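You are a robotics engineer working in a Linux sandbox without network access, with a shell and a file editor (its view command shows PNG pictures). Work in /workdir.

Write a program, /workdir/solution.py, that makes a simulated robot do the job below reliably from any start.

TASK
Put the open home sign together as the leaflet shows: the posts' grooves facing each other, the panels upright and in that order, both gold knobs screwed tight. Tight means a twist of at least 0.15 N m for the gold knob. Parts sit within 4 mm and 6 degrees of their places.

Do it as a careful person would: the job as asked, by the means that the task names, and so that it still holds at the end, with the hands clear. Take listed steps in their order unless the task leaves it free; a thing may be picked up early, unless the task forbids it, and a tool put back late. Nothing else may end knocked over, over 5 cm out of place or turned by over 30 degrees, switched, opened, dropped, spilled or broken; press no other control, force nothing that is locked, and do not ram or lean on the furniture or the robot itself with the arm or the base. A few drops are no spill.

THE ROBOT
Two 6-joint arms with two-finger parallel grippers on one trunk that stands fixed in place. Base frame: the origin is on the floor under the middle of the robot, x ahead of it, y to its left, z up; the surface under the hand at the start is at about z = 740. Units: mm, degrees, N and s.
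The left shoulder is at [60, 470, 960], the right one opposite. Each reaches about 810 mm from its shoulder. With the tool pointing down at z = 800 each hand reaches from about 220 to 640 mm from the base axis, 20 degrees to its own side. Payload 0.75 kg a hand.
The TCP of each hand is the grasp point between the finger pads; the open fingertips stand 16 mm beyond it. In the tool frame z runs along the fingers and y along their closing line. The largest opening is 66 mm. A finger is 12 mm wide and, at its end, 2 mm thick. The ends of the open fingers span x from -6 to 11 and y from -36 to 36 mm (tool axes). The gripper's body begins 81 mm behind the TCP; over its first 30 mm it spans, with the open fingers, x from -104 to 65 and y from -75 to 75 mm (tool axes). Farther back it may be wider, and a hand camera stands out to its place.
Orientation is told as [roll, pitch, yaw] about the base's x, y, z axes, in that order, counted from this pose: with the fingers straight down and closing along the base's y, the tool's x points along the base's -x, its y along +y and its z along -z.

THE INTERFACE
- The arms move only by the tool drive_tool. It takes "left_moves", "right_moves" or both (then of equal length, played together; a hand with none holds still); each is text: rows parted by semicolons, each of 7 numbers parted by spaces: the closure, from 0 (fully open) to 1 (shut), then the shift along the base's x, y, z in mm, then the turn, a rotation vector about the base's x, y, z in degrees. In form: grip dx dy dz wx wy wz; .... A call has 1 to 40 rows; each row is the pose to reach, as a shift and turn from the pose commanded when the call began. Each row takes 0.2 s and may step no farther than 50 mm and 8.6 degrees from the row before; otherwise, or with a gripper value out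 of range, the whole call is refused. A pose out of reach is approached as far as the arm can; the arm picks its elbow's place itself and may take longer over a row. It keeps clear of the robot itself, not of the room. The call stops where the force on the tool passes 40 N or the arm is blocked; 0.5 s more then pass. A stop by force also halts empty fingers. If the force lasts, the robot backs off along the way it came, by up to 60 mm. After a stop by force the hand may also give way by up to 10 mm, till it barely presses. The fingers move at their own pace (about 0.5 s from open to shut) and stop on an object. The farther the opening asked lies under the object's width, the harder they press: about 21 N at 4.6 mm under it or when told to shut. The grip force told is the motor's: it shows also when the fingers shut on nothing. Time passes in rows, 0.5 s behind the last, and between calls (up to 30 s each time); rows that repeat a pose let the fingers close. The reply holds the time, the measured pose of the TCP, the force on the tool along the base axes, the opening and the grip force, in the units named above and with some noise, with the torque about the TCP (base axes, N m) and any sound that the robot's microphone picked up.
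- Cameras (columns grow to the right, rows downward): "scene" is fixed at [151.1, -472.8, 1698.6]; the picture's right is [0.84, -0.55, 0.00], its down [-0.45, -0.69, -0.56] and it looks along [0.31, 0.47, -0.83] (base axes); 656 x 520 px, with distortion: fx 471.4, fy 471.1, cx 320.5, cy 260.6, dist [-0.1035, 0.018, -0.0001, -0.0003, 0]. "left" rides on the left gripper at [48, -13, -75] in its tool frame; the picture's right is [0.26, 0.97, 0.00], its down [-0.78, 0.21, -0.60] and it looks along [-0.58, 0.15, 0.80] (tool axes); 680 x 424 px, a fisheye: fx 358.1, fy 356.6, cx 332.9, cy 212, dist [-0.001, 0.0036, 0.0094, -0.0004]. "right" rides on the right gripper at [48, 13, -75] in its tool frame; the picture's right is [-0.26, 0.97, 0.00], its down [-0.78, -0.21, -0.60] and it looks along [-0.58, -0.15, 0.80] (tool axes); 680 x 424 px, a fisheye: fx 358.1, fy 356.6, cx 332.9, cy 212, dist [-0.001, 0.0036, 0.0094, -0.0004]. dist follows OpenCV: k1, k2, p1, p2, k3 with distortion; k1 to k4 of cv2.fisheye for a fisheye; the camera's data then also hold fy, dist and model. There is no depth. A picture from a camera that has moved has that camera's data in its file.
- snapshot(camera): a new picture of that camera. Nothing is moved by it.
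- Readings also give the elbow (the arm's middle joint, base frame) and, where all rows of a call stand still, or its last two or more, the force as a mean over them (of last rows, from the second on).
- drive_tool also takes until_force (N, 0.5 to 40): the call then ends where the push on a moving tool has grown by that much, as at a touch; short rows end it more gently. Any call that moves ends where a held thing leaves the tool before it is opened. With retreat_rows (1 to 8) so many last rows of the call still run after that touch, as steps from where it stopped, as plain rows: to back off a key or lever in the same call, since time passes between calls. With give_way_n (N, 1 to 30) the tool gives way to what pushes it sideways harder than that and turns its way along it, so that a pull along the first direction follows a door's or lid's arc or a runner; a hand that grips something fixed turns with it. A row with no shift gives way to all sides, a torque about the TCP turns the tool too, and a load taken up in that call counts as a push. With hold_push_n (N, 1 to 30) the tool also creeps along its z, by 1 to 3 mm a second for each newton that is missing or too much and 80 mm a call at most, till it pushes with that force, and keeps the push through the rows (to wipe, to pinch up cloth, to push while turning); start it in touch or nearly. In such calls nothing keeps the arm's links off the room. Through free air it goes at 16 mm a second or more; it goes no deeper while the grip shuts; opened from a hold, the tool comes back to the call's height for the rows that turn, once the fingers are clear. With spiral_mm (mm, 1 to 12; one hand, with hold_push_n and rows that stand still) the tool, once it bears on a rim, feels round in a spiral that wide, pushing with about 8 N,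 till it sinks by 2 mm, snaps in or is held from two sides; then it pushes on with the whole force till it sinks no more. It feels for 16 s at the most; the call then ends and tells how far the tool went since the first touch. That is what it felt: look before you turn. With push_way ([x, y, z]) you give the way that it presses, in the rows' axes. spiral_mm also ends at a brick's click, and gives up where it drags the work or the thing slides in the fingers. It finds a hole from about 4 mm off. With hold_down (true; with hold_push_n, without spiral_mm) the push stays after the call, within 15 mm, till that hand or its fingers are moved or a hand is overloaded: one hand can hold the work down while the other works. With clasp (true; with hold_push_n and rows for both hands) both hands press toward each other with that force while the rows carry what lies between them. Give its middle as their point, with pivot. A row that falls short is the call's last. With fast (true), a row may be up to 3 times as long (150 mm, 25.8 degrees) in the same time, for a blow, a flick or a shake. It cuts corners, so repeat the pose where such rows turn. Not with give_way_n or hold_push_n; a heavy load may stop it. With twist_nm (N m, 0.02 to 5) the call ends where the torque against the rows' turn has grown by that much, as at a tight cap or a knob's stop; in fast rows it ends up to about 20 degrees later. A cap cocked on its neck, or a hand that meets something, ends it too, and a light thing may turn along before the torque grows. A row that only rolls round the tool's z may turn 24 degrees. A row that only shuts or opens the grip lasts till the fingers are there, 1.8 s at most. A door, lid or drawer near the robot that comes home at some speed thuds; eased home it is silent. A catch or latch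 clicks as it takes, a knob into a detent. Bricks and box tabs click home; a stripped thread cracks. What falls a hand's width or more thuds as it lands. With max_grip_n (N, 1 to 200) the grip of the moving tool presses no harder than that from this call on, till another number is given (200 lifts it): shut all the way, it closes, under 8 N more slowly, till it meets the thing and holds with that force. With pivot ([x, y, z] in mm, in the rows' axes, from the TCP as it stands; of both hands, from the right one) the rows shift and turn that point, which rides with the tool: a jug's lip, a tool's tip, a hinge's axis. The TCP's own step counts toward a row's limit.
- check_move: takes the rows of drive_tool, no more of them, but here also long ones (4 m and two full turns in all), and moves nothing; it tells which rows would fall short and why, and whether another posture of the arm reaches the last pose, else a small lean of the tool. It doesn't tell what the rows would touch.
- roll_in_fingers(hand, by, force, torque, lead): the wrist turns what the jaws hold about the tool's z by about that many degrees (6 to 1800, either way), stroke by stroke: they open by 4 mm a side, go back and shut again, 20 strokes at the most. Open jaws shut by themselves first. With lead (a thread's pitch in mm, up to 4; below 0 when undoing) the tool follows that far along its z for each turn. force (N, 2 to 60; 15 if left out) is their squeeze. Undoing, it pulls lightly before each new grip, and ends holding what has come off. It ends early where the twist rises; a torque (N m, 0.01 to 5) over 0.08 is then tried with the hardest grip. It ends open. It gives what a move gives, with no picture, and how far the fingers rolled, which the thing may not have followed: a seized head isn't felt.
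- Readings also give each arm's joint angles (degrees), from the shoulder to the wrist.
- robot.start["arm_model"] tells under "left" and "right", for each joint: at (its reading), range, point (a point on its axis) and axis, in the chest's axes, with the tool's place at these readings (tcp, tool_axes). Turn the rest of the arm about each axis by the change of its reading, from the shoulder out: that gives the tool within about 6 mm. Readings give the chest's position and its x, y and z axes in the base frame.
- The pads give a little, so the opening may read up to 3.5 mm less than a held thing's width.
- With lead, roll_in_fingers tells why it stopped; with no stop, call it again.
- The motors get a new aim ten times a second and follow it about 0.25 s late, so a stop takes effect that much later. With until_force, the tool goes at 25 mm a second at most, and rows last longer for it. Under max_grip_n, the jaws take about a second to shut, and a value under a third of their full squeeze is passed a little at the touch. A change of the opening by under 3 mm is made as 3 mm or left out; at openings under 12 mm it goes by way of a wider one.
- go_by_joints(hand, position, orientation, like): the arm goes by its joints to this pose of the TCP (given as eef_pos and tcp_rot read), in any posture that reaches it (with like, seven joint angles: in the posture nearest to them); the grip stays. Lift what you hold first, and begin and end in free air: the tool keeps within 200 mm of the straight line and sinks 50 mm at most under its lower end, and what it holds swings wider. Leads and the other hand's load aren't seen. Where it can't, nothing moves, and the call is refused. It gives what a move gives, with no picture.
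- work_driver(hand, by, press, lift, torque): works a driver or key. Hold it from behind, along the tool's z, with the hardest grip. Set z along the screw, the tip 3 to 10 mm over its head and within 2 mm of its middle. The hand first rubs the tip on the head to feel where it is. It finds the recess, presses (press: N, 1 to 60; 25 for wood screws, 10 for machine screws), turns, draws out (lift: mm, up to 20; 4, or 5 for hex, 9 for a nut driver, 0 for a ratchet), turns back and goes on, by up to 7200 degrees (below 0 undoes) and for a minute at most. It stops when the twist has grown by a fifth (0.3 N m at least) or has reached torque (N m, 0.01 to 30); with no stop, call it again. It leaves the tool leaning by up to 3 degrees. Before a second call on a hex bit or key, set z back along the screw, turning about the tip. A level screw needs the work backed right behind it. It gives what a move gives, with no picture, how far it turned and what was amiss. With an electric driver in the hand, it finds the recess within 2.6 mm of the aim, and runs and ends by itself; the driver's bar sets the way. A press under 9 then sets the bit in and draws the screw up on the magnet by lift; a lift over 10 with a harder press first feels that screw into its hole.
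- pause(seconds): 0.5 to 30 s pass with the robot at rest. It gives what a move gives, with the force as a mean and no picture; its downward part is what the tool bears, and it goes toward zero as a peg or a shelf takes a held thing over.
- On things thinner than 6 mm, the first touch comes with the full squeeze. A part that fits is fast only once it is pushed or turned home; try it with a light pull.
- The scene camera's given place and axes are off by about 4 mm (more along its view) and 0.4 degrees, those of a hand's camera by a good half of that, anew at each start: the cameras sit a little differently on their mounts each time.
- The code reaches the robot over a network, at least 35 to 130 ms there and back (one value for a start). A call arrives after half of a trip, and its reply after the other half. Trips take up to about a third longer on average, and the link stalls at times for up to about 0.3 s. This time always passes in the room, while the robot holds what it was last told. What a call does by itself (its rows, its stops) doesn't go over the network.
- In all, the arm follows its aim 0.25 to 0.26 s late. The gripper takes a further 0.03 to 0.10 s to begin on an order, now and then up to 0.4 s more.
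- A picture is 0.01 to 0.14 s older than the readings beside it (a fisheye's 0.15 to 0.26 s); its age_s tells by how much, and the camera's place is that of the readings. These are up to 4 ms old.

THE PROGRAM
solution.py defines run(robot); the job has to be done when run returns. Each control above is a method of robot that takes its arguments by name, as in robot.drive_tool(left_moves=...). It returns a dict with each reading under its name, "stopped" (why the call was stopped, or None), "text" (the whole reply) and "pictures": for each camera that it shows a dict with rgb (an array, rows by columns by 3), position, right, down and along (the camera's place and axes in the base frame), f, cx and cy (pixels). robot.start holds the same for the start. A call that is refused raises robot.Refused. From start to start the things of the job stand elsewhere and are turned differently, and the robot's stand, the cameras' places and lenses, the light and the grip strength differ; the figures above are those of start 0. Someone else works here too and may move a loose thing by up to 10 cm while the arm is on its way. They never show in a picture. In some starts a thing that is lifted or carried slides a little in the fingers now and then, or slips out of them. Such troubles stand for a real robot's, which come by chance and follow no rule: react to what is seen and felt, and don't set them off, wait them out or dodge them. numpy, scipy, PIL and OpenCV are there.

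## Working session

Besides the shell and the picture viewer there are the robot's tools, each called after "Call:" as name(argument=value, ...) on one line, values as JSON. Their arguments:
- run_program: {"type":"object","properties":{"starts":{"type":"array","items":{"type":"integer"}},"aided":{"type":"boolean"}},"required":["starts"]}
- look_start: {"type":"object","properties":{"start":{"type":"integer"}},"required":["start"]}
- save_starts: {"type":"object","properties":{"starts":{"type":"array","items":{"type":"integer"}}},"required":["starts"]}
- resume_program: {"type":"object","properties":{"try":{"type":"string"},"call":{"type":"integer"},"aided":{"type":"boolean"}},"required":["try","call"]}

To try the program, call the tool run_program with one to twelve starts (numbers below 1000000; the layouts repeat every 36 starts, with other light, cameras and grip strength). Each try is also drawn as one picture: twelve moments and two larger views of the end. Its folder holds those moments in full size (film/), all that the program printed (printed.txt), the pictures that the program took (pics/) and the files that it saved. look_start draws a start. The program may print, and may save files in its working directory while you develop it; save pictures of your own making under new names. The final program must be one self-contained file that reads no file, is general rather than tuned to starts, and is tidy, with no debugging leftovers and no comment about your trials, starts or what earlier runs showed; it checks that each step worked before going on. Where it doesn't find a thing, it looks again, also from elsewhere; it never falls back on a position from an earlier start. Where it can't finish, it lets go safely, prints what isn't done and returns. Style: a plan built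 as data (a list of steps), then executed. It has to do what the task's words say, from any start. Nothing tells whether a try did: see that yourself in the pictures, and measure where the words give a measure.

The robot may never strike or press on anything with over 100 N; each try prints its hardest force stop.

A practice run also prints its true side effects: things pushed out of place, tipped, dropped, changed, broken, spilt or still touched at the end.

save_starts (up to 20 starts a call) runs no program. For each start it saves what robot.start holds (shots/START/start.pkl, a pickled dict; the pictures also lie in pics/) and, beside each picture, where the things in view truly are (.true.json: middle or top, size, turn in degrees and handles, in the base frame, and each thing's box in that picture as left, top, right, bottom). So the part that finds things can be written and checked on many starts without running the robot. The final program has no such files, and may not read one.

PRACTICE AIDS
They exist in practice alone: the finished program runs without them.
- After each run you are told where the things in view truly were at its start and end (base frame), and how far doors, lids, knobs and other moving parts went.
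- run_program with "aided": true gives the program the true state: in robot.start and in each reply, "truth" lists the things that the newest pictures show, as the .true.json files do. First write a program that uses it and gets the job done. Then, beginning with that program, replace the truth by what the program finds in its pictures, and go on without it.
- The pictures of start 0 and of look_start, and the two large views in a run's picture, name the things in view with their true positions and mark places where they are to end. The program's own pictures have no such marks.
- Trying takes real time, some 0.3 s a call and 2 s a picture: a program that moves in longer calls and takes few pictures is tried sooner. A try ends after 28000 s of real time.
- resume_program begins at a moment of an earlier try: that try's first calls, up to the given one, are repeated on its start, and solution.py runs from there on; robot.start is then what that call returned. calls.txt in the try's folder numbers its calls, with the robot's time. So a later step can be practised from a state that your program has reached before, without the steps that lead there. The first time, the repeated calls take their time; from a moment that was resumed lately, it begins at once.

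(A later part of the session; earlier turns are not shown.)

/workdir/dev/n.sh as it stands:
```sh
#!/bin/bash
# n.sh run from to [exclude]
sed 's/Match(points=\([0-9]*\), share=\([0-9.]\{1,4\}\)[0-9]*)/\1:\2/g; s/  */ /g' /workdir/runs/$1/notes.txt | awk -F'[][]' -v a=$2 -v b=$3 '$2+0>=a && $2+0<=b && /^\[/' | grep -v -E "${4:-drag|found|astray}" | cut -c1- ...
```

```bash
cd /workdir; sed -n 401,776p src/j_skills.py; cat src/z_main.py
```

```text
        note("placed", thing, thing in seen, off, gap(berth.place, thing.value) / spread(1, 1), posts and splay(cell, posts)[0])
        for part, place in places.items():
            part.put(berth.holder, place, SEATED)
        if sits:
            return
    raise Trouble(f"the {thing} doesn't sit in its place")


def put_down(cell, arm, holder, place):
    berth = Berth(cell, arm.held, holder, place)
    if holder:
        insert(cell, arm, berth)
        let_go(cell, arm, berth)
        confirm(cell, berth, [arm.other, arm])
    else:
        cell.go(arm, berth.tool(Stage(25)))
        cell.look(arm.camera)
        arm.aim(berth.tool(Stage(10)), tolerance=1.5)
        lower(arm, berth.tool(Stage(-2)))
        let_go(cell, arm, berth)
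        cell.look(arm.camera)


# ---------------------------------------------------------------- screwing a knob down

ROLL_BACK, ROLL_ON = -160 * DEG, 138 * DEG
TIGHT, BEARING_DOWN, PRESSING_HOME = 0.15, 14.0, 25.0
SCREWING_HEIGHT = 14.0


def stroke(arm):
    """Turns the gripped knob as far as the wrist goes. True if it comes to a stop before.

    The hand bears down meanwhile, or the thread would draw the post out of its socket.
    """
    arm.relax(BEARING_DOWN)
    return any(arm.roll(end, 4 * DEG, twist_nm=0.7 * TIGHT) or arm.twist > TIGHT
               for end in ((ROLL_BACK + ROLL_ON) / 2, ROLL_ON))


def tighten(arm):
    """Turns on in small steps, till the twist is ample or the knob slips. True if it withstood enough."""
    twists, peak = [0.0], 0.0
    arm.relax(BEARING_DOWN)
    end = min(arm.q[5] + 30 * DEG, ROLL_ON + 25 * DEG)
    while arm.command[5] < end and peak < 2.2 * TIGHT and arm.opening > KNOB_FLATS - 2.0:
        arm.drive([arm.command + np.r_[np.zeros(5), 2 * DEG]])
        twists.append(arm.twist)
        peak = max(peak, np.mean(twists[-2:]))
    note("twists", np.array(twists) * 10, arm.opening)
    return peak > 1.7 * TIGHT


def set_on_stud(cell, arm, place):
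    knob, foot = arm.held, cell["foot"]
    roll = arm.joints(tool_for(knob, foot.pose @ place))[5]
    berth = Berth(cell, knob, foot, place @ frame(axes=about_z(roll - ROLL_BACK - 6 * DEG)))
    insert(cell, arm, berth)
    arm.held, arm.reserved = None, []
    knob.put(foot, berth.place, spread((0.5, 0.5, 4), 0.3))
    return berth


def knob_tool(arm, berth, roll=ROLL_BACK, pad=PAD * UP):
    """The tool's pose, at that roll of the wrist, with that point between the fingers on a knob on its stud."""
    tool = eased(arm, berth.pose() @ frame(UP * SCREWING_HEIGHT, TOOL_DOWN), frame(-PAD * UP - 7 * UP))
    return tool @ frame(axes=about_z(roll - arm.joints(backed(tool, pad[2]))[5])) @ frame(-pad)


def grip_knob(arm, berth, roll=ROLL_BACK, pad=PAD * UP):
    """Takes a new grip. The open fingers turn back well above the rail."""
    arm.release(42)
    lift(arm, max(knob_tool(arm, berth)[2, 3] + 7 - arm.place[2], 1.0))
    arm.roll(roll, 22 * DEG)
    arm.aim(knob_tool(arm, berth, roll, pad), [pad], 1.0, 0.65)
    arm.grip(0)
    note("stroke", arm.opening, "lean", 180 - lean_of(arm.pose) / DEG, arm.place - knob_tool(arm, berth, roll, pad)[:3, 3])
    if not grips(arm, "knob"):
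        raise Trouble(f"the fingers didn't close on the {berth.thing}")


def screw_down(cell, arm, berth):
    """Runs the knob between the fingers down its stud, stroke by stroke, and tightens it.

    On the wrist's axis it lies at the edge of the pads, so the tightening takes a grip with their middle.
    """
    if min(Room(arm, cell.family(berth.holder)).clearance(np.r_[arm.q[:5], roll]) for roll in np.arange(-3, 3.1, 0.5)) < 15:
        cell.park(arm.other)
    for _ in range(16):
        if stroke(arm):
            grip_knob(arm, berth, max(arm.q[5] - 3 * DEG, ROLL_BACK), PAD - (0.5, 0, 0.5))
            if tighten(arm):
                arm.relax(PRESSING_HOME)
                arm.relax(BEARING_DOWN / 2)
                arm.release(42)
                let_go(cell, arm, berth)
                confirm(cell, berth, [arm.other, arm])
                return
        grip_knob(arm, berth)
    raise Trouble(f"the {berth.thing} doesn't get tight")


def press_rail(cell):
    """Presses the rail down with shut fingertips, which reseats a post that has ridden up."""
    rail = cell["foot"].pose @ seat("rail")
    cost = holds(cell, "rail", raised(rail, RAIL_SIZE[2]), 30.0) + GRASPS["rail"][1]
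    side, k = np.unravel_index(cost.argmin(), cost.shape)
    arm, tool = cell.arms[SIDES[side]], rail @ GRASPS["rail"][0][k]
    tool = raised(tool, rail[2, 3] + RAIL_SIZE[2] - carry(tool, FINGER_ENDS)[:, 2].min())
    cell.park(arm.other)
    cell.go(arm, raised(tool, 30))
    arm.grip(0)
    arm.aim(raised(tool, 20), [FINGERTIP], 2.0)
    lower(arm, tool)
    for _ in range(3):
        arm.relax(PRESSING_HOME)
        note("pressed", arm.place - tool[:3, 3])
    arm.relax()
    lift(arm, 40)
    for thing in cell.family(cell["foot"])[1:]:
        thing.put(thing.parent, thing.last_put, SEATED)


def knob_berth(cell, knob):
    return Berth(cell, knob, cell["foot"], seat("knob", np.sign(knob.value[0, 3])))


def screw_on_further(cell, knob):
    """Goes back to a knob that was left on its stud before it was known to be tight."""
    press_rail(cell)
    berth = knob_berth(cell, knob)
    arm = cell.arms[SIDES[puts(cell, "knob", berth.pose()).min(1).argmin()]]
    grasp = inverse(knob.pose) @ knob_tool(arm, berth)
    come_close(cell, arm, knob, grasp)
    reach_for(cell, arm, knob, grasp, 42)
    grip_knob(arm, berth)
    screw_down(cell, arm, berth)
    knob.seated = True


def check_sign(cell):
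    """With both knobs in their places, the posts and the rail are down and hold the panels."""
    for knob in cell["first knob"], cell["second knob"]:
        try:
            confirm(cell, knob_berth(cell, knob), list(cell.arms.values()))
        except Trouble:
            press_rail(cell)
            raise


# ---------------------------------------------------------------- towing the foot

FINGERTIP = np.array([3.0, 0.0, 14.0])


def tow_poses(cell, tow):
    """Tool poses along a tow, turned and tilted so that the hand has room; None if it has none."""
    arm, room = tow.arm, Room(tow.arm, (cell["foot"], *loose(cell, "knob"), tow.arm.other, "table"), 0.0)
    pins = spread_out(tow.states, np.array([(tow.end * SOCKET_X, 0)]))[:, 0]
    heading = np.arctan2(*(pins[0] - arm.link.shoulder[:2])[::-1])
    choices = []
    for tilt, yaw, skew in itertools.product((0, 8, 16, 23, 30), range(0, 360, 90), (0, -18, 18)):
        lean = about_z(heading) @ about_y(-tilt * DEG) @ about_z(-heading)
        poses = np.array([frame((*pin, TABLE_Z + FOOT_SIZE[2] - 13), lean @ about_z(state[2] + (yaw + skew) * DEG) @ TOOL_DOWN)
                          for pin, state in zip(pins, tow.states)]) @ frame(-FINGERTIP)
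        if arm.reaches(poses, 7).all() and arm.reaches(backed(poses[[0, -1]], 45)).all():
            joints = np.array([arm.joints(pose) for pose in [*poses[::2], poses[-1]]])
            clearance = min(room.clearance(q, 35) for q in joints)
            if clearance > 14 and np.ptp(joints[:, 5]) < np.pi:
                choices.append(((tilt / 10) ** 2 - clearance / 8 + abs(skew) / 15, poses))
    return min(choices, key=lambda choice: choice[0])[1] if choices else None


def drag(cell, tow, poses):
    """Sets the shut fingertips into a socket and draws the foot along. The aim leads by what the arm trails."""
    arm, foot = tow.arm, cell["foot"]
    grasp = inverse(foot.pose) @ poses[0]
    if not come_close(cell, arm, foot, grasp):
        return
    reach_for(cell, arm, foot, grasp, 0)
    arm.aim(backed(foot.pose @ grasp, 19), [FINGERTIP], 1.5)
    arm.slide(foot.pose @ grasp, 5.0, free=False)
    start, way = poses[0, :3, 3], np.sign(arm.joints(poses[-1]) - arm.q)
    length, course = size(poses[-1, :3, 3] - start), unit(poses[-1, :3, 3] - start)
    aim, done = start.copy(), 0
    note("seated", arm.place - start)
    for _ in range(len(poses) + 12):
        progress = (arm.place - start) @ course
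        done = int(np.clip(round(progress / length * (len(poses) - 1)), 0, len(poses) - 1))
        if progress > length - 4 or arm.place[2] > start[2] + 10 or size(aim - arm.place) > 80:
            break
        aim += np.clip(start + course * min(progress + 16, length + 2) - arm.place, -16, 16)
        aim[2] = np.clip(aim[2], start[2] - 6, start[2])
        q = arm.joints(frame(aim, poses[done, :3, :3]))
        arm.drive(np.linspace(arm.command, q + arm.lag(q, way), 4)[1:])
        note("drag", progress, arm.place - start - course * ((arm.place - start) @ course), aim - arm.place)
    foot.lay(poses_of(tow.states[done]), 6, 1 + 0.5 * done)
    arm.relax()
    arm.slide(backed(arm.pose, 45))
    cell.open_wide(arm)
    for _ in range(3):
        if foot in cell.take_view(arm, foot.place, foot.slopes(arm, foot.hull.points)):
            note("towed", tow.states[0] / (1, 1, DEG), tow.states[done] / (1, 1, DEG), foot.place, yaw_of(foot.pose) / DEG)
            return
    raise Trouble("the foot is not to be seen")


def off_site(cell):
    """Whether the bare foot has been moved from the place that was chosen for it."""
    return not standing_posts(cell) and apart(cell.site, cell["foot"].pose) > 20


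def site_foot(cell):
    """Tows the foot till the arms can reach all that is to be done on it."""
    for _ in range(20):
        siting, cell.site = Siting(cell), cell["foot"].pose
        here = siting.work(siting.state()[None], 3.0)[0]
        for cost, tows in siting.tows():
            if here < cost + 1.5:
                note("sited", here, cost)
                return
            tow = tows[0]._replace(states=tows[0].states[:16])
            poses = tow_poses(cell, tow)
            if poses is not None:
                break
        else:
            if np.isfinite(here):
                return
            raise Trouble("there is no way to get the foot within reach")
        note("plan", here, cost, [(t.arm.side, int(t.end), len(t.states) * 12 - 12) for t in tows])
        course = np.vstack([tow.states for tow in tows])
        in_the_way = [knob for knob, crossed in zip(siting.knobs, siting.crossed(course).any(0)) if crossed]
        if in_the_way:
            carry_on(cell, next(errand for errand in knob_errands(cell, course) if errand.thing in in_the_way), direct=False)
        else:
            drag(cell, tow, poses)
    raise Trouble("the foot doesn't get within reach")


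# ---------------------------------------------------------------- the steps of the job

def carry_on(cell, errand, direct=True):
    """Takes a part one move on, to its seat or to a stop on the way."""
    foot, thing, move = cell["foot"], errand.thing, errand.first_move(direct)
    note("move", thing, move.cost, move.arm, move.final, "tilt", np.arccos(-move.grasp[2, 2]) / DEG, move.grasp[:3, 3], move.goal[:3, 3])
    place = inverse(foot.pose) @ move.goal
    if not take(cell, move.arm, thing, move.grasp):
        note("MOVED", thing)
        return
    if move.final and thing.kind == "knob":
        screw_down(cell, move.arm, set_on_stud(cell, move.arm, place))
    elif move.final or thing.kind == "post":
        put_down(cell, move.arm, foot, place)
    else:
        put_down(cell, move.arm, None, move.goal)
    thing.seated = move.final


def lay_ready(cell):
    """Moves the rail and the knobs to where an arm that reaches their seats can take them beside the sign."""
    for _ in range(8):
        if off_site(cell):
            site_foot(cell)
        errands = [errand for errand in [rail_errand(cell), *knob_errands(cell)] if errand.relayed < errand.direct]
        if not errands:
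            return
        carry_on(cell, min(errands, key=lambda errand: errand.relayed), direct=False)


def add_post(cell):
    if off_site(cell):
        lay_ready(cell)
    posts, ends, feet = loose(cell, "post"), free_ends(cell, "post"), cell["foot"].pose[None]
    orders = post_orders(cell, {post: takes(cell, post) for post in posts}, ends, feet, 0.0)
    _, post, end = min(orders, key=lambda order: min(order[0][0], 50) - 99 * (order[1].parent is cell["foot"]))
    carry_on(cell, Errand(cell, post, [seat("post", end)]))


def add_panel(cell, name):
    """The panels all face one way: the first one settles which."""
    seated = [cell[other] for other in PANELS if cell[other].seated]
    quarters = 2 * int(seated[0].value[0, 0] < 0) if seated else np.argmin(
        panel_work(cell, {other: takes(cell, cell[other]) for other in PANELS}, cell["foot"].pose, 0.0)) * 2
    carry_on(cell, Errand(cell, cell[name], [seat(name, 0, quarters)]))


def add_rail(cell):
    carry_on(cell, rail_errand(cell))


def add_knob(cell):
    started = [knob for knob in loose(cell, "knob") if knob.parent is cell["foot"]]
    if started:
        screw_on_further(cell, started[0])
    else:
        carry_on(cell, min(knob_errands(cell), key=lambda errand: errand.cost))


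# ---------------------------------------------------------------- after a mishap

def draw_back(cell, arm):
    """Takes an empty hand off whatever it is at."""
    arm.relax()
    if arm.closure == 1 and arm.opening > 2:
        arm.grip(min(arm.opening + 22, FULL_OPENING))
    if Room(arm).clearance(arm.q) < 20:
        goals = [backed(arm.pose, by) for by in (55, 40, 25, 10) if arm.reaches(backed(arm.pose, by), arm.SLACK)]
        arm.slide(goals[0] if goals else arm.pose, 8.0)


def put_back(cell, arm):
    """Returns a held part to where it was taken from."""
    thing, foot = arm.held, cell["foot"]
    holder, place = thing.home
    arm.relax()
    if abs(carry(inverse(foot.pose), thing.place)[1]) < 20:
        lift(arm, max(clear_height(thing.kind, foot) - thing.place[2], 0))
    thing.jolt(0.5)
    cell.look(arm.camera)
    put_down(cell, arm, holder, place)


def set_aside(cell, arm):
    """Stands a held part on the nearest free bit of the table."""
    thing = arm.held
    poses = free_places(cell, thing, yaw_of(thing.pose) + np.arange(8) * np.pi / 4)
    poses = poses[arm.reaches(tool_for(thing, poses), 5.0) & arm.reaches(tool_for(thing, raised(poses, 25)))]
    if not len(poses):
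        raise Trouble(f"there is no room to set the {thing} down")
    put_down(cell, arm, None, min(poses, key=lambda pose: apart(pose, thing.pose)))


def empty_hands(cell, put_away=put_back):
    for arm in cell.arms.values():
        arm.reserved = []
        if arm.held and not grips(arm, arm.held.kind):
            cell.lose(arm.held)
            arm.held = None
        if not arm.held:
            draw_back(cell, arm)
    for arm in cell.arms.values():
        if arm.held:
            put_away(cell, arm)


def stand_up(cell, knob):
    """Looks closely at a knob that may have fallen over, and sets it upright till it is seen to stand."""
    for _ in range(8):
        if not any(knob in look_at(cell, knob.place, knob) for _ in range(3)):
            cell.lose(knob)
            break
        if not knob.lies:
            knob.may_lie = False
            return
        move = righting_move(cell, knob)
        note("right", knob, move.cost, move.arm, "tilt", np.arccos(-move.grasp[2, 2]) / DEG, knob.place, knob.pose[:3, 2], move.goal[:3, 3], move.goal[:3, 2])
        if take(cell, move.arm, knob, move.grasp):
            put_down(cell, move.arm, None, move.goal)
    raise Trouble(f"the {knob} doesn't stand")


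def fold_arms(cell):
    for arm in cell.arms.values():
        cell.park(arm)


def recover(cell):
    """Empties the hands and looks the table over again."""
    empty_hands(cell)
    for thing in cell.outlined():
        unsettle(thing)
    cell.unseen[:] = 1.0
    overview(cell)
    search(cell)
    for knob in cell.fallen():
        stand_up(cell, knob)
def note(*a):
    pass


# ---------------------------------------------------------------- the plan

# A step with parts is repeated till that many of that kind sit in the sign; the others are done once.
Step = namedtuple("Step", "words action arguments kind count", defaults=((), None, 1))

PLAN = [
    Step("find the parts", survey),
    Step("find the posts' grooves", find_grooves),
    Step("set the foot within reach", site_foot),
    Step("lay the rail and the knobs ready", lay_ready),
    Step("stand the first post in the foot", add_post, (), "post", 1),
    Step("stand the second post in the foot", add_post, (), "post", 2),
    Step("lay ready what the posts were in the way of", lay_ready),
    Step("slide in the white panel", add_panel, ["white panel"], "white panel"),
    Step("slide in the blue panel", add_panel, ["blue panel"], "blue panel"),
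    Step("slide in the red panel", add_panel, ["red panel"], "red panel"),
    Step("lay the rail on the posts", add_rail, (), "rail"),
    Step("screw the first knob tight", add_knob, (), "knob", 1),
    Step("screw the second knob tight", add_knob, (), "knob", 2),
    Step("check that all sits in its place", check_sign),
    Step("take the hands clear", fold_arms),
]


def perform(cell, step):
    """Does one step, recovering from a few mishaps. True once it is done."""
    mishaps, upset = 0, False
    for _ in range(14):
        try:
            if upset or (cell.table and any(thing.kind in HANDLING for thing in cell.missing())):
                recover(cell)
            upset = False
            step.action(cell, *step.arguments)
            if step.kind is None or sum(thing.seated for thing in cell.known() if thing.kind == step.kind) >= step.count:
                return True
        except Exception as trouble:
            note("TROUBLE", trouble)
            print(f"Trouble while trying to {step.words}: {trouble}")
            mishaps, upset = mishaps + 1, True
            if mishaps > 4:
                break
    return False


def give_up(cell):
    """Leaves things safe: a held part goes back, or else on the table, and the arms fold."""
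    for action, *arguments in [(empty_hands, put_back), (empty_hands, set_aside), (fold_arms,)]:
        try:
            action(cell, *arguments)
        except Exception as trouble:
            print(f"Trouble while letting go: {trouble}")


def run(robot):
    cell = Cell(robot)
    for done, step in enumerate(PLAN):
        if not perform(cell, step):
            give_up(cell)
            print("Not done: " + "; ".join(step.words for step in PLAN[done:]))
            return
    print("The sign is put together.")
```

```bash
cd /workdir; for n in 48 49 50; do echo == $n; grep -E "STEP|TROUBLE|FAKE|CAUGHT|MOVED|\] move |towed|Trouble while letting" runs/030_start$n/notes.txt | sed 's/  */ /g' | cut -c1-150; done
```

```text
== 48
[0] STEP 0 find the parts
[41] STEP 1 find the posts' grooves
[41] STEP 2 set the foot within reach
[61] towed [427.4 -82.7 -3. ] [357.5 -69.1 -6. ] [361.3 -70.4 740. ] -6.26
[61] STEP 3 lay the rail and the knobs ready
[61] move first knob 2.22 right arm False tilt 15.00 [ 2.8 1. 19.8] [ 340. -210. 740.]
[91] STEP 4 stand the first post in the foot
[91] move first post 0.53 right arm True tilt 20.00 [ 7.1 0. 126.9] [460.8 -81.6 745.9]
[112] FAKE moved foot
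[112] TROUBLE the foot has been moved
[161] move first post 0.59 right arm True tilt 20.00 [ 7.1 0. 126.9] [460.3 -82. 745.7]
[186] TROUBLE the place of the first post is out of reach
[191] TROUBLE the place of the first post is out of reach
[196] TROUBLE the place of the first post is out of reach
[201] TROUBLE the place of the first post is out of reach
Trouble while letting go: the place of the first post is out of reach
== 49
[0] STEP 0 find the parts
[36] STEP 1 find the posts' grooves
[36] STEP 2 set the foot within reach
[36] STEP 3 lay the rail and the knobs ready
[36] move second knob 2.24 right arm False tilt 15.00 [ 2.3 1.9 19.8] [ 550. -240. 740.]
[62] STEP 4 stand the first post in the foot
[62] move second post 4.70 left arm False tilt 10.00 [ -6.1 0. 128. ] [372.1 30.2 745.9]
[93] FAKE moved foot
[93] TROUBLE the foot has been moved
[133] move second post 4.65 left arm False tilt 10.00 [ -6.1 0. 128. ] [371.9 30.4 745.9]
[184] move second post 0.40 right arm True tilt 20.00 [ -7.1 0. 126.9] [ 426.1 -162.1 745.9]
[235] STEP 5 stand the second post in the foot
[235] move first post 0.00 left arm True tilt 0.00 [ -5. 0. 129.] [371.9 30.3 745.9]
[278] STEP 6 lay ready what the posts were in the way of
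[278] STEP 7 slide in the white panel
[278] move white panel 0.47 right arm True tilt 20.00 [14.3 0. 31.3] [398.9 -66. 763.9]
[309] TROUBLE FAKE
Trouble while trying to slide in the white panel: FAKE
[347] move white panel 0.47 right arm True tilt 20.00 [-14.3 0. 31.3] [399.2 -66. 763.9]
[413] STEP 8 slide in the blue panel
[413] move blue panel 0.10 right arm True tilt 10.00 [ 6.1 0. 65. ] [399.2 -65.9 795.9]
[478] STEP 9 slide in the red panel
[478] move red panel 0.04 right arm True tilt 0.00 [ 5. 0. 34.] [399.1 -65.6 863.9]
[536] STEP 10 lay the rail on the posts
[536] move rail 0.91 left arm True tilt 30.00 [ 7.8 0. 15.4] [399.3 -65.8 900.9]
[564] TROUBLE FAKE
Trouble while trying to lay the rail on the posts: FAKE
[587] move rail 0.91 left arm True tilt 30.00 [ 7.8 0. 15.4] [399.3 -65.9 900.9]
[602] TROUBLE the left arm stopped: stopped in row 8 (left hand): the held thing left the tool; the commanded pose is now the measured one
[613] TROUBLE no grasp brings the rail to its place
[619] TROUBLE no grasp brings the rail to its place
[623] TROUBLE no grasp brings the rail to its place
== 50
[0] STEP 0 find the parts
[38] STEP 1 find the posts' grooves
[38] STEP 2 set the foot within reach
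[60] towed [ 424.2 41.8 -175.6] [ 370.3 -14.4 -159.7] [375.1 -11.8 740. ] -160.36
[79] towed [ 375.1 -11.8 -160.4] [ 355.7 18.8 -146.6] [357.4 14.9 740. ] -147.02
[103] towed [ 357.4 14.9 -147. ] [ 408.1 -37.6 -119.8] [407.5 -36. 740. ] -120.60
[127] towed [ 407.5 -36. -120.6] [336.7 -18.7 -93.3] [335.6 -21.3 740. ] -93.37
[127] STEP 3 lay the rail and the knobs ready
[127] move second knob 2.00 left arm False tilt 0.00 [ 0. 0. 17.5] [310. 270. 740.]
[153] move first knob 2.22 right arm False tilt 15.00 [ 1.5 2.6 19.8] [ 310. -300. 740.]
[182] STEP 4 stand the first post in the foot
[182] move first post 1.04 left arm True tilt 30.00 [ 7.8 0. 125.6] [ 329.4 -121.4 746. ]
[205] FAKE moved foot
[205] TROUBLE the foot has been moved
[247] move first post 1.06 left arm True tilt 30.00 [ 7.8 0. 125.6] [ 330. -121.9 746.1]
[296] STEP 5 stand the second post in the foot
[296] move second post 0.00 left arm True tilt 0.00 [ -5. 0. 129.] [341.5 78.3 746. ]
[333] STEP 6 lay ready what the posts were in the way of
[333] STEP 7 slide in the white panel
[333] move white panel 0.47 right arm True tilt 20.00 [-14.3 0. 31.3] [335.3 -21.7 764. ]
[395] STEP 8 slide in the blue panel
[395] move blue panel 0.10 right arm True tilt 0.00 [17. 0. 66.] [335.7 -21.4 796. ]
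[430] TROUBLE FAKE
Trouble while trying to slide in the blue panel: FAKE
[470] move blue panel 0.10 right arm True tilt 0.00 [17. 0. 66.] [335.8 -22. 796. ]
[534] STEP 9 slide in the red panel
[534] move red panel 0.01 right arm True tilt 0.00 [ 5. 0. 34.] [335.6 -21.3 864. ]
[599] STEP 10 lay the rail on the posts
[599] move rail 0.15 left arm True tilt 10.00 [-6.1 0. 16.9] [335.5 -21.4 901. ]
[629] TROUBLE FAKE
Trouble while trying to lay the rail on the posts: FAKE
[651] move rail 0.15 left arm True tilt 10.00 [-6.1 0. 16.9] [335.8 -21.9 901. ]
[695] STEP 11 screw the first knob tight
[695] move first knob 0.00 right arm True tilt 0.00 [ 0. 0. 17.5] [ 329.9 -121.6 913. ]
[710] TROUBLE the right arm stopped: stopped in row 8 (right hand): the held thing left the tool; the commanded pose is now the measured one
[761] TROUBLE the right arm stopped: stopped in row 4 (right hand): the force on the tool passed its limit at 40 N (the readings are from after the st
[771] TROUBLE the right arm stopped: stopped in row 4 (right hand): the force on the tool passed its limit at 40 N (the readings are from after the st
[779] TROUBLE the right arm stopped: stopped in row 4 (right hand): the force on the tool passed its limit at 40 N (the readings are from after the st
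[787] TROUBLE the right arm stopped: stopped in row 5 (right hand): the force on the tool passed its limit at 40 N (the readings are from after the st
Trouble while letting go: the right arm stopped: stopped in row 4 (right hand): the force on the tool passed its limit at 40 N (the readings are from 
Trouble while letting go: the right arm can't reach that far
```

```bash
cd /workdir; bash dev/n.sh 030_start48 91 210; echo; bash dev/n.sh 030_start49 587 640;  echo; bash dev/n.sh 030_start50 695 800; ls runs/030_start50 | head -20
```

```text
[91] cpu 9 t 218
[91] STEP 4 stand the first post in the foot
[91] move first post 0.53 right arm True tilt 20.00 [ 7.1 0. 126.9] [460.8 -81.6 745.9]
[100] gripped first post 19.20 0.61 lean 0.00
[103] right err 0.6,-0.2,0.5 zspan 175.2/175 True
[109] left err 0.1,-1.2,0.7 zspan 175.1/175 True
[109] view first post True 1.04
[112] left err 0.8,-0.7,1.6 zspan 175.1/175 True
[112] view first post True 0.32
[112] FAKE moved foot
[112] TROUBLE the foot has been moved
[117] right err 0.2,-0.7,-0.1 zspan 175.4/175 True
[123] left err -0.1,-0.8,1.2 zspan 175.3/175 True
[123] view first post True 0.61
[126] left err 0.5,-0.8,0.9 zspan 175.4/176 True
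[126] view first post True 0.31
[133] aimed [[ 0.7 -0.5 0.1]] [ 0. -0. 0.]
[135] stuck -7.94 [ 1. 2. 5.4 0.5 -0.2 -0.2]
[141] aimed [[-0.1 -1.1 -0.2]] [-1. -1. 0.]
[148] jolted block 121:0.56 123:1.0 [-0.1 -1.4 -0. 0. 0. 0.1]
[148] left err 0.9,-1.2,1.1 zspan 175.2/175 True
[148] sunk [[ 0.2 -0.2 -2.6]]
[156] placed first post True 1.56 [-0.2 0.2 0.7 -0.9 -0.5 -1. ] []
[161] sited 4.01 6.55
[161] move first post 0.59 right arm True tilt 20.00 [ 7.1 0. 126.9] [460.3 -82. 745.7]
[172] gripped first post 19.20 1.05 lean 0.00
[175] right err 1.2,0.3,28.7 zspan 175.3/175 False
[180] jolted first post 56:0.0 69:0.86 [83. -3.2 43.1 1.7 32.6 -0.5]
[180] left err 1.0,-2.4,-0.8 zspan 159.4/159 True
[180] view first post True 0.87
[183] left err 1.0,-1.3,0.8 zspan 159.5/159 True
[183] view first post True 0.47
[186] left err 0.9,-0.3,0.8 zspan 159.5/160 True
[186] view first post True 0.42
[186] TROUBLE the place of the first post is out of reach
[191] right err 0.5,-1.1,0.5 zspan 159.1/160 True
[191] TROUBLE the place of the first post is out of reach
[196] right err 1.1,-0.4,0.1 zspan 159.1/160 True
[196] TROUBLE the place of the first post is out of reach
[201] right err 1.3,-1.3,0.5 zspan 159.1/160 True
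[201] TROUBLE the place of the first post is out of reach
[206] right err 0.3,-1.0,0.1 zspan 159.3/160 True
[210] right err 0.5,-0.8,0.5 zspan 175.0/175 True

[587] move rail 0.91 left arm True tilt 30.00 [ 7.8 0. 15.4] [399.3 -65.9 900.9]
[595] last look rail True 0.25
[598] gripped rail 24.80 0.26 lean 0.00
[601] left err -1.3,0.8,0.4 zspan 12.6/12 True
[602] TROUBLE the left arm stopped: stopped in row 8 (left hand): the held thing left the tool; the commanded pose is now the measured one
[602] FORGET rail
[613] TROUBLE no grasp brings the rail to its place
[619] TROUBLE no grasp brings the rail to its place
[623] TROUBLE no grasp brings the rail to its place

[695] placed rail True 0.92 [-0.9 0.5 0.6 0.6 0.1 -0.3] []
[695] cpu 16 t 1450
[695] STEP 11 screw the first knob tight
[695] move first knob 0.00 right arm True tilt 0.00 [ 0. 0. 17.5] [ 329.9 -121.6 913. ]
[703] last look first knob True 0.25
[706] gripped first knob 23.40 1.17 lean 0.00
[709] right err 2.2,-1.3,-0.0 zspan 29.2/30 True
[710] TROUBLE the right arm stopped: stopped in row 8 (right hand): the held thing left the tool; the commanded pose is now the measured one
[711] FORGET first knob
[716] postures first knob scene 19 [6.1 5.5 7.4 5.8 6.9 5.7 5.3 7.3 6.3 4.6 5. 5.7 5.8]
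[721] postures first knob right 23 [5.1 4.2 3.6 2.9 4.6 3. 2.9 5.1 5.1 2.7 5.7 6.1 3.8]
[724] postures first knob right 61 [7.6 7.1 5.9 3.1 5.8 4. 7.1 8. 7.7 4.3 4.2 5. 5.6]
[727] postures first knob right 51 [5.5 4.3 4.5 4.3 4.8 4.3 8.4 8.2 8.2 4.3 6.8 3.6 4.4]
[727] right first knob 0.15 right arm tilt 70.00 [ 379.3 -269.1 751.5] [-1. -0.1 -0. ] [ 375.1 -256.4 751.5] [-0.4 -0.9 0. ]
[731] postures first knob right 60 [3.6 3.6 4.6 4. 2.4 4.9 7.3 7.1 8. 5.2 4.4 2.8 3.7]
[735] postures first knob right 69 [4.5 3.6 3.5 2.7 4.4 4.2 5.3 7.8 7.7 4.2 4.5 4.1 3.5]
[735] last look first knob True 0.55
[740] gripped first knob 23.40 1.64 lean 0.00
[743] right err 1.7,-0.8,-0.3 zspan 26.1/39 True
[748] jolted first knob 50:0.58 53:0.86 [ 1.3 0. -4. 0.1 1.5 -0.3]
[748] right err 1.6,-0.7,2.1 zspan 26.0/38 True
[761] TROUBLE the right arm stopped: stopped in row 4 (right hand): the force on the tool passed its limit at 40 N (the readings are from after the stop); the commanded p
[765] right err 1.0,-0.2,2.4 zspan 25.9/38 True
[770] right err 1.9,-1.5,2.5 zspan 25.1/38 True
[771] TROUBLE the right arm stopped: stopped in row 4 (right hand): the force on the tool passed its limit at 40 N (the readings are from after the stop); the commanded p
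[775] right err 1.5,-1.8,2.6 zspan 25.2/38 True
[778] right err 1.0,-1.1,2.6 zspan 25.3/38 True
[779] TROUBLE the right arm stopped: stopped in row 4 (right hand): the force on the tool passed its limit at 40 N (the readings are from after the stop); the commanded p
[783] right err 1.7,-1.4,2.6 zspan 25.1/39 True
[786] right err 1.0,-1.2,2.5 zspan 25.6/40 True
[787] TROUBLE the right arm stopped: stopped in row 5 (right hand): the force on the tool passed its limit at 40 N (the readings are from after the stop); the commanded p
[791] right err 1.7,-1.0,2.4 zspan 25.6/40 True
[794] right err 1.2,-2.1,2.3 zspan 25.6/40 True
[800] right err 2.4,-0.9,2.4 zspan 29.0/33 False
calls.txt
film
film.png
log.pkl
notes.txt
o004_scene.jpg
o008_left.jpg
o011_left.jpg
o014_left.jpg
o017_left.jpg
o020_left.jpg
o025_right.jpg
o028_right.jpg
o031_right.jpg
o034_right.jpg
o038_right.jpg
o042_left.jpg
o060_left.jpg
o064_left.jpg
o079_left.jpg
```

```bash
cd /workdir; cat dev/sh.py dev/tr.py dev/zoom.py dev/ed.py; cat src/g_cell.py
```

```text
from lib import *
def show(run,lo,hi,side):
    B,st,log,F=pickle.load(open(f'/workdir/runs/{run}/log.pkl','rb'))
    for k,(n,kw,o) in enumerate(log):
        k+=B+1
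        if lo<=k<=hi and n=='drive_tool' and side+'_moves' in kw:
            P=pose_from_reading(o,side); rows=kw[side+'_moves'].split(';'); last=np.array(rows[-1].split(),float)
            print(k,len(rows),'T' if 'twist_nm' in kw else ' ','cmd %.0f %.1f %.1f %.1f'%tuple(last[:4]),'roll %.0f'%o[side+'_joint angles'][6],'tw %.2f'%(-P[:3,2]@o[side+'_torque']),'w',o[side+'_gripper_width'],'xyz %.1f %.1f %.1f'%tuple(P[:3,3]),'F %.0f %.0f %.0f'%tuple(o[side+'_contact_force']),'j',*np.round(o[side+'_joint angles'])[[1,3,5]],(o['stopped'] or '')[:60], 'REACH' if 'reach' in o['text'] else '')
show(sys.argv[1],int(sys.argv[2]),int(sys.argv[3]),sys.argv[4])
from lib import *
import sys
run=sys.argv[1]; B,st,log,F=pickle.load(open(f'/workdir/runs/{run}/log.pkl','rb'))
lo,hi=int(sys.argv[2]),int(sys.argv[3]); pat=sys.argv[4].split(',')
for k,(n,kw,o) in enumerate(log):
    k+=B+1
    if lo<=k<=hi and o.get('truth') and n=='snapshot':
        print(k,n,kw.get('camera'),[(t['name'].split()[-1][:4] if 'panel' not in t['name'] else t['name'][:4],t['centre'],t['yaw'],t.get('foot_top_z')) for t in o['truth'] if any(p in t['name'] for p in pat)])
from lib import *
import glob
src=open('/workdir/dev/harness.py').read(); exec(src[:src.index('_fit=Cell.fit')])
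class NoRobot:
    Refused=Exception; start={}
def state(run,k):
    B,st,log,F=pickle.load(open(f'/workdir/runs/{run}/log.pkl','rb')); return thaw(st[k][1],NoRobot()),B,log
def shots(run):
    B,st,log,F=pickle.load(open(f'/workdir/runs/{run}/log.pkl','rb'))
    fs=sorted(glob.glob(f'/workdir/runs/{run}/pics/*.png'),key=lambda f:int(f.split('/')[-1].split('_')[0])); fs=[f for f in fs if not f.split('/')[-1].startswith('000')]
    sn=[(k+B+1,kw['camera'],{**log[k-1][2],**o}) for k,(n,kw,o) in enumerate(log) if n=='snapshot']
    return sn,fs
def path(p): return '/workdir/'+(p if '/' in p else 'src/'+p+'.py')
def sub(p,a,b):
    p=path(p); s=open(p).read(); assert s.count(a)==1,(p,a,s.count(a)); open(p,'w').write(s.replace(a,b))
def between(p,a,b,new):
    p=path(p); s=open(p).read(); i=s.index(a); j=s.index(b,i+1) if b else len(s); open(p,'w').write(s[:i]+new+s[j:])
# ---------------------------------------------------------------- ways through free air

class Room:
    """Tells how far an arm, with what it holds, keeps from everything else."""

    def __init__(self, arm, ignore=(), opening=None, loaded=True):
        self.arm, cell = arm, arm.cell
        half = (arm.opening if opening is None else opening) / 2
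        tool = [ARM_SKINS[2]] + [FINGER_SKINS[sign] + (0, sign * half, 0) for sign in (1, -1)]
        if arm.held and loaded:
            tool.append(carry(arm.held.value, SKINS[arm.held.kind]))
        self.skins = ARM_SKINS[0], ARM_SKINS[1], np.vstack(tool)
        self.obstacles = [(inverse(thing.pose), thing.hull, 25.0 * (thing.kind == "leaflet"))
                          for thing in cell.known() if thing is not arm.held and thing not in ignore]
        self.obstacles.append((np.eye(4), DECK, 8.0))
        if arm.other not in ignore:
            self.obstacles += [(inverse(pose), solid, 15.0) for q in [arm.other.q, *arm.other.reserved]
                               for _, pose, solids in arm.other.bodies(q) for solid in solids]
        self.middles = np.array([carry(inverse(into), solid.middle) for into, solid, _ in self.obstacles])
        self.radii = np.array([solid.radius + extra for _, solid, extra in self.obstacles])
        self.floor = -np.inf if "table" in ignore else TABLE_Z

    def clearance(self, q, enough=40.0):
        least = enough
        for pose, own in zip(self.arm.links(q), self.skins):
            points = carry(pose, own)
            low, high = points.min(0), points.max(0)
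            least = min(least, low[2] - self.floor)
            apart = np.linalg.norm(self.middles - np.clip(self.middles, low, high), axis=1) - self.radii
            for k in np.flatnonzero(apart < least):
                into, solid, extra = self.obstacles[k]
                least = min(least, solid.distance(carry(into, points)).min() - extra)
        return least

    def passes(self, start, end, margin):
        """Whether the way keeps the margin; next to its ends it may keep as little as these do."""
        length = np.abs(end - start) @ (550, 550, 450, 250, 250, 120)
        shares = np.linspace(0, 1, int(length / 18) + 3)[1:-1]
        first, last = self.clearance(start, margin), self.clearance(end, margin)
        leaving, coming = first + 0.1 * np.maximum(shares * length - 80, 0), last + 0.1 * (1 - shares) * length
        needed = np.minimum(margin, np.minimum(leaving, coming)) - 1
        return all(self.clearance(start + (end - start) * shares[k], margin) > needed[k]
                   for k in np.argsort(np.abs(shares - 0.5)))

    def retreats(self, q):
        """Postures higher up and drawn in from this one."""
        pose, out = self.arm.links(q)[2], np.array([np.cos(q[0]), np.sin(q[0]), 0])
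        poses = np.array([shifted(pose, UP * up - out * back) for up, back in
                          [(50, 0), (120, 0), (120, 70), (220, 40), (200, 150), (300, 150), (20, 90), (280, 280)]])
        return [q] + [self.arm.joints(pose) for pose in poses[self.arm.reaches(poses)]]

    def route(self, goal, margin=22.0):
        """Joint readings to pass on the way to the goal, or None."""
        start, checked = self.arm.q, {}

        def passes(a, b):
            key = a.tobytes() + b.tobytes()
            if key not in checked:
                checked[key] = self.clearance(b, margin) > min(margin, self.clearance(goal)) - 1 and self.passes(a, b, margin)
            return checked[key]

        def length(way):
            return sum(size((b - a) * (5, 5, 4, 2, 2, 1)) for a, b in zip(way, way[1:]))

        leaving, coming = self.retreats(start), self.retreats(goal)
        ways = [[start, a, b, goal] for a in leaving for b in coming]
        ways += [[start, a, np.r_[a[:5], b[5]], b, goal] for a in leaving[1:] for b in coming]
        ways += [[start, a, np.r_[b[:5], a[5]], b, goal] for a in leaving for b in coming[1:]]
        for way in sorted(ways, key=length):
            legs = [(a, b) for a, b in zip(way, way[1:]) if a is not b]
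            if all(passes(a, b) for a, b in legs[:1] + legs[:0:-1]):
                return [b for _, b in legs]
        return None


# ---------------------------------------------------------------- the robot and its table

PARTS = {"leaflet": "leaflet", "stand": "stand", "block": "block", "foot": "foot", "rail": "rail",
         "first knob": "knob", "second knob": "knob", "first post": "post", "second post": "post",
         **{name: name for name in PANELS}}


class Cell:
    """The robot, the things before it, and the looking that keeps their poses up to date."""

    def __init__(self, robot):
        self.robot, self.belief, self.random = robot, Belief(), np.random.default_rng(0)
        self.arms = {side: Arm(self, side) for side in SIDES}
        data = robot.start["pictures"]["scene"]
        self.scene = Camera(self.belief, "scene", data, None, camera_pose(data), spread((3.5, 3.5, 5), 0.42))
        self.things = {name: Thing(self.belief, name, kind) for name, kind in PARTS.items()}
        self.table, self.site, self.leaflet_score, self.unseen = None, None, 0.3, np.ones(SPOTS.shape[:2])

    def __getitem__(self, name):
        return self.things[name]

    def known(self):
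        return [thing for thing in self.things.values() if thing.known]

    def missing(self):
        return [thing for thing in self.things.values() if not thing.known and thing.kind != "leaflet"]

    def outlined(self):
        return [thing for thing in self.known() if thing.kind != "leaflet"]

    def fallen(self):
        return [thing for thing in self.known() if thing.may_lie and thing.parent is None]

    def family(self, thing):
        return [thing] + [other for other in self.known() if other.parent is thing]

    def bodies(self):
        bodies = [(thing, thing.pose, thing.solids) for thing in self.known()]
        bodies += [body for arm in self.arms.values() for body in arm.bodies()] + [(None, np.eye(4), [DECK])]
        return bodies + [(None, np.eye(4), [self.table])] * (self.table is not None)

    def call(self, name, **arguments):
        reply = getattr(self.robot, name)(**arguments)
        for arm in self.arms.values():
            arm.read(reply)
        return reply

    # ------------------------------------------------------------ moving

    def go(self, arm, pose):
        """Takes the tool to a pose by a clear way; the other arm makes room if it has to."""
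        goal = arm.joints(pose)
        room = Room(arm)
        way = room.route(goal) if room.clearance(goal) > 2 else None
        if way is None and not arm.other.held and not self.parked(arm.other):
            self.park(arm.other)
            return self.go(arm, pose)
        way = way or room.route(goal, 8.0)
        if way is None:
            raise Trouble(f"no clear way for the {arm}")
        arm.follow(way, 24.0 if arm.held else 36.0)

    def parked(self, arm):
        return np.abs(arm.joints(self.folded(arm)) - arm.q).max() < 10 * DEG

    def folded(self, arm, heading=60, radius=220, height=90):
        """The tool's pose by the shoulder, turned outward by so many degrees."""
        outward = about_z(heading * DEG * np.sign(arm.link.shoulder[1]))
        return frame(arm.link.shoulder + outward @ (radius, 0, height), outward @ TOOL_DOWN)

    def park(self, arm, pose=None):
        goal = arm.joints(self.folded(arm) if pose is None else pose)
        if np.abs(goal - arm.q).max() > 10 * DEG:
            room = Room(arm)
            way = room.route(goal) or room.route(goal, 5.0)
            if way is None:
                raise Trouble(f"no clear way back for the {arm}")
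            arm.follow(way)

    def open_wide(self, arm):
        """Opens empty fingers, where there is room, so that they hide less."""
        if not arm.held and arm.closure > 0.05 and Room(arm, opening=FULL_OPENING).clearance(arm.q) > 3:
            arm.grip(FULL_OPENING)

    # ------------------------------------------------------------ looking

    def snapshot(self, camera):
        self.call("pause", seconds=0.5)
        return Picture(camera, self.robot.snapshot(camera=camera.name)["pictures"][camera.name]["rgb"])

    def fit(self, picture, things):
        """Takes in a picture. Gives the things that it confirms, and those that aren't near their believed place."""
        belief, astray, tried = self.belief, [], []
        start, prior = belief.values(), belief.cov
        while things:
            posterior, matches = match(belief, picture, things, self.bodies, self.random)
            shown = [thing for thing in things if matches[thing].points >= 8]
            doubtful = [thing for thing in shown if matches[thing].share < 0.85 and not thing.seated and thing not in tried]
            tried += doubtful
            jolted = self.jolted(picture, posterior, {thing: matches[thing] for thing in doubtful})
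            misfits = [thing for thing in shown if matches[thing].share < 0.45]
            if not jolted and not misfits:
                belief.cov = posterior
                return [thing for thing in shown if matches[thing].share > 0.6], astray
            belief.restore(start)
            belief.cov = prior
            for thing, value in jolted.items():
                thing.value = value
                thing.jolt()
            start = belief.values()
            if not jolted:
                astray, things = astray + misfits, [thing for thing in things if thing not in misfits]
        return [], astray

    def jolted(self, picture, cov, matches):
        """New values for those of the things that suit the picture clearly better after a jolt."""
        belief, values, found = self.belief, self.belief.values(), {}
        for thing, before in matches.items():
            if thing.parent not in found:
                belief.cov = cov.copy()
                thing.jolt()
                after = match(belief, picture, self.family(thing), self.bodies, self.random)[1][thing]
                gain = (after.share - before.share) * min(after.points, before.points)
                if after.share > max(0.7, before.share + 0.1) and gain > 6:
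                    found[thing] = thing.value
                    note("jolted", thing, before, after, gap(values[belief.nodes.index(thing)], thing.value) / spread(1, 1))
                belief.restore(values)
        return found

    def look(self, camera):
        """Takes a picture, looks in it for what was moved or is missing, and gives the things it confirms."""
        picture = self.snapshot(camera)
        if camera is self.scene:
            find_table(self, picture)
            find_leaflet(self, picture)
        for knob in self.fallen():
            try_postures(self, picture, knob)
        seen, astray = self.fit(picture, self.outlined())
        for thing in astray:
            thing.checked = False
        if seen or camera is self.scene:
            for thing in self.things.values():
                if thing.known and thing.kind == "knob" and self.inside_another(thing):
                    self.forget(thing)
                if thing.parent is None and thing in astray + self.missing() and find(self, picture, thing):
                    seen += self.family(thing)
            if self.missing() or camera is self.scene:
                self.unseen *= np.where(hidden(camera, self.bodies()), 1.0, 0.1)
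        for thing in seen * (camera is not self.scene):
            thing.checked = thing.known
            if thing.kind == "post":
                read_faces(self, picture, thing)
        return seen

    def inside_another(self, thing):
        middle = carry(thing.pose, thing.hull.middle)[:2]
        return thing.parent is None and any(other.hull.distance(carry(inverse(other.pose), (*middle, TABLE_Z + 6))) < 3
                                            for other in self.outlined() if other is not thing and other.parent is None)

    def lose(self, thing):
        """A loose part has got away. If it is a knob, it may be lying on its side now."""
        thing.lay(flat(*thing.place[:2], TABLE_Z), 0, 0)
        thing.may_lie = thing.kind == "knob"
        self.forget(thing)

    def forget(self, thing):
        note("FORGET", thing)
        for member in self.family(thing):
            member.known = member.checked = False
        self.unseen[:] = 1.0

    def viewpoints(self, arm, focus, about=None, farthest=420):
        """Tool poses in reach from which the hand's camera looks at the focus, past the fingers, along about a bearing."""
        count, mount = 700, arm.camera.value
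        bearings = self.random.uniform(*((0, 2 * np.pi) if about is None else (about - 1, about + 1)), count)
        dips = self.random.uniform(15, 80 if about is None else 50, count) * DEG
        distances, aims = self.random.uniform(150, farthest, count), self.random.uniform(36, 56, count) * DEG
        poses = []
        for bearing, dip, distance, aim in zip(bearings, dips, distances, aims):
            sight = about_z(bearing) @ about_y(dip)[:, 0]
            axes = about_z(bearing) @ about_y(dip + aim - np.pi / 2) @ TOOL_DOWN
            poses.append(frame(focus - sight * distance - axes @ mount[:3, 3], axes))
        poses = np.array(poses)
        poses = poses[arm.reaches(poses, 20) & (np.linalg.norm((poses[:, :3, 3] - arm.link.shoulder)[:, :2], axis=1) > 230)]
        return poses if len(poses) > 8 or farthest > 700 else self.viewpoints(arm, focus, about, farthest + 100)

    def take_view(self, arm, focus, wanted, margin=30.0, bearing=None):
        """Looks at the focus from where a picture will tell most about the wanted quantities."""
        room, here, things = Room(arm), arm.q, self.outlined()
        cov = self.belief.cov.copy()
        self.belief.fade(arm.part, 0.0, arm.PLAY)
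        root, self.belief.cov = self.belief.root(), cov
        wanted, views = wanted @ root, []
        for pose in self.viewpoints(arm, focus, bearing):
            q = arm.joints(pose)
            if len(views) < 30 and room.clearance(q, margin + 1) > margin:
                arm.q = q
                outline = Outline(arm.camera, things, self.bodies())
                information = np.eye(root.shape[1]) + (outline.information(root) if len(outline.own) > 5 else 0)
                arm.q = here
                doubt = np.sqrt(np.trace(wanted @ np.linalg.solve(information, wanted.T)))
                views.append((doubt * (1 + 0.03 * np.abs(q - here).sum()), q))
        for _, q in sorted(views, key=lambda view: view[0])[:5]:
            way = room.route(q)
            if way:
                arm.follow(way)
                self.open_wide(arm)
                return self.look(arm.camera)
        return []

    def doubt(self, wanted):
        return np.sqrt(np.einsum("ij,jk,ik->i", wanted, self.belief.cov, wanted).max())
```

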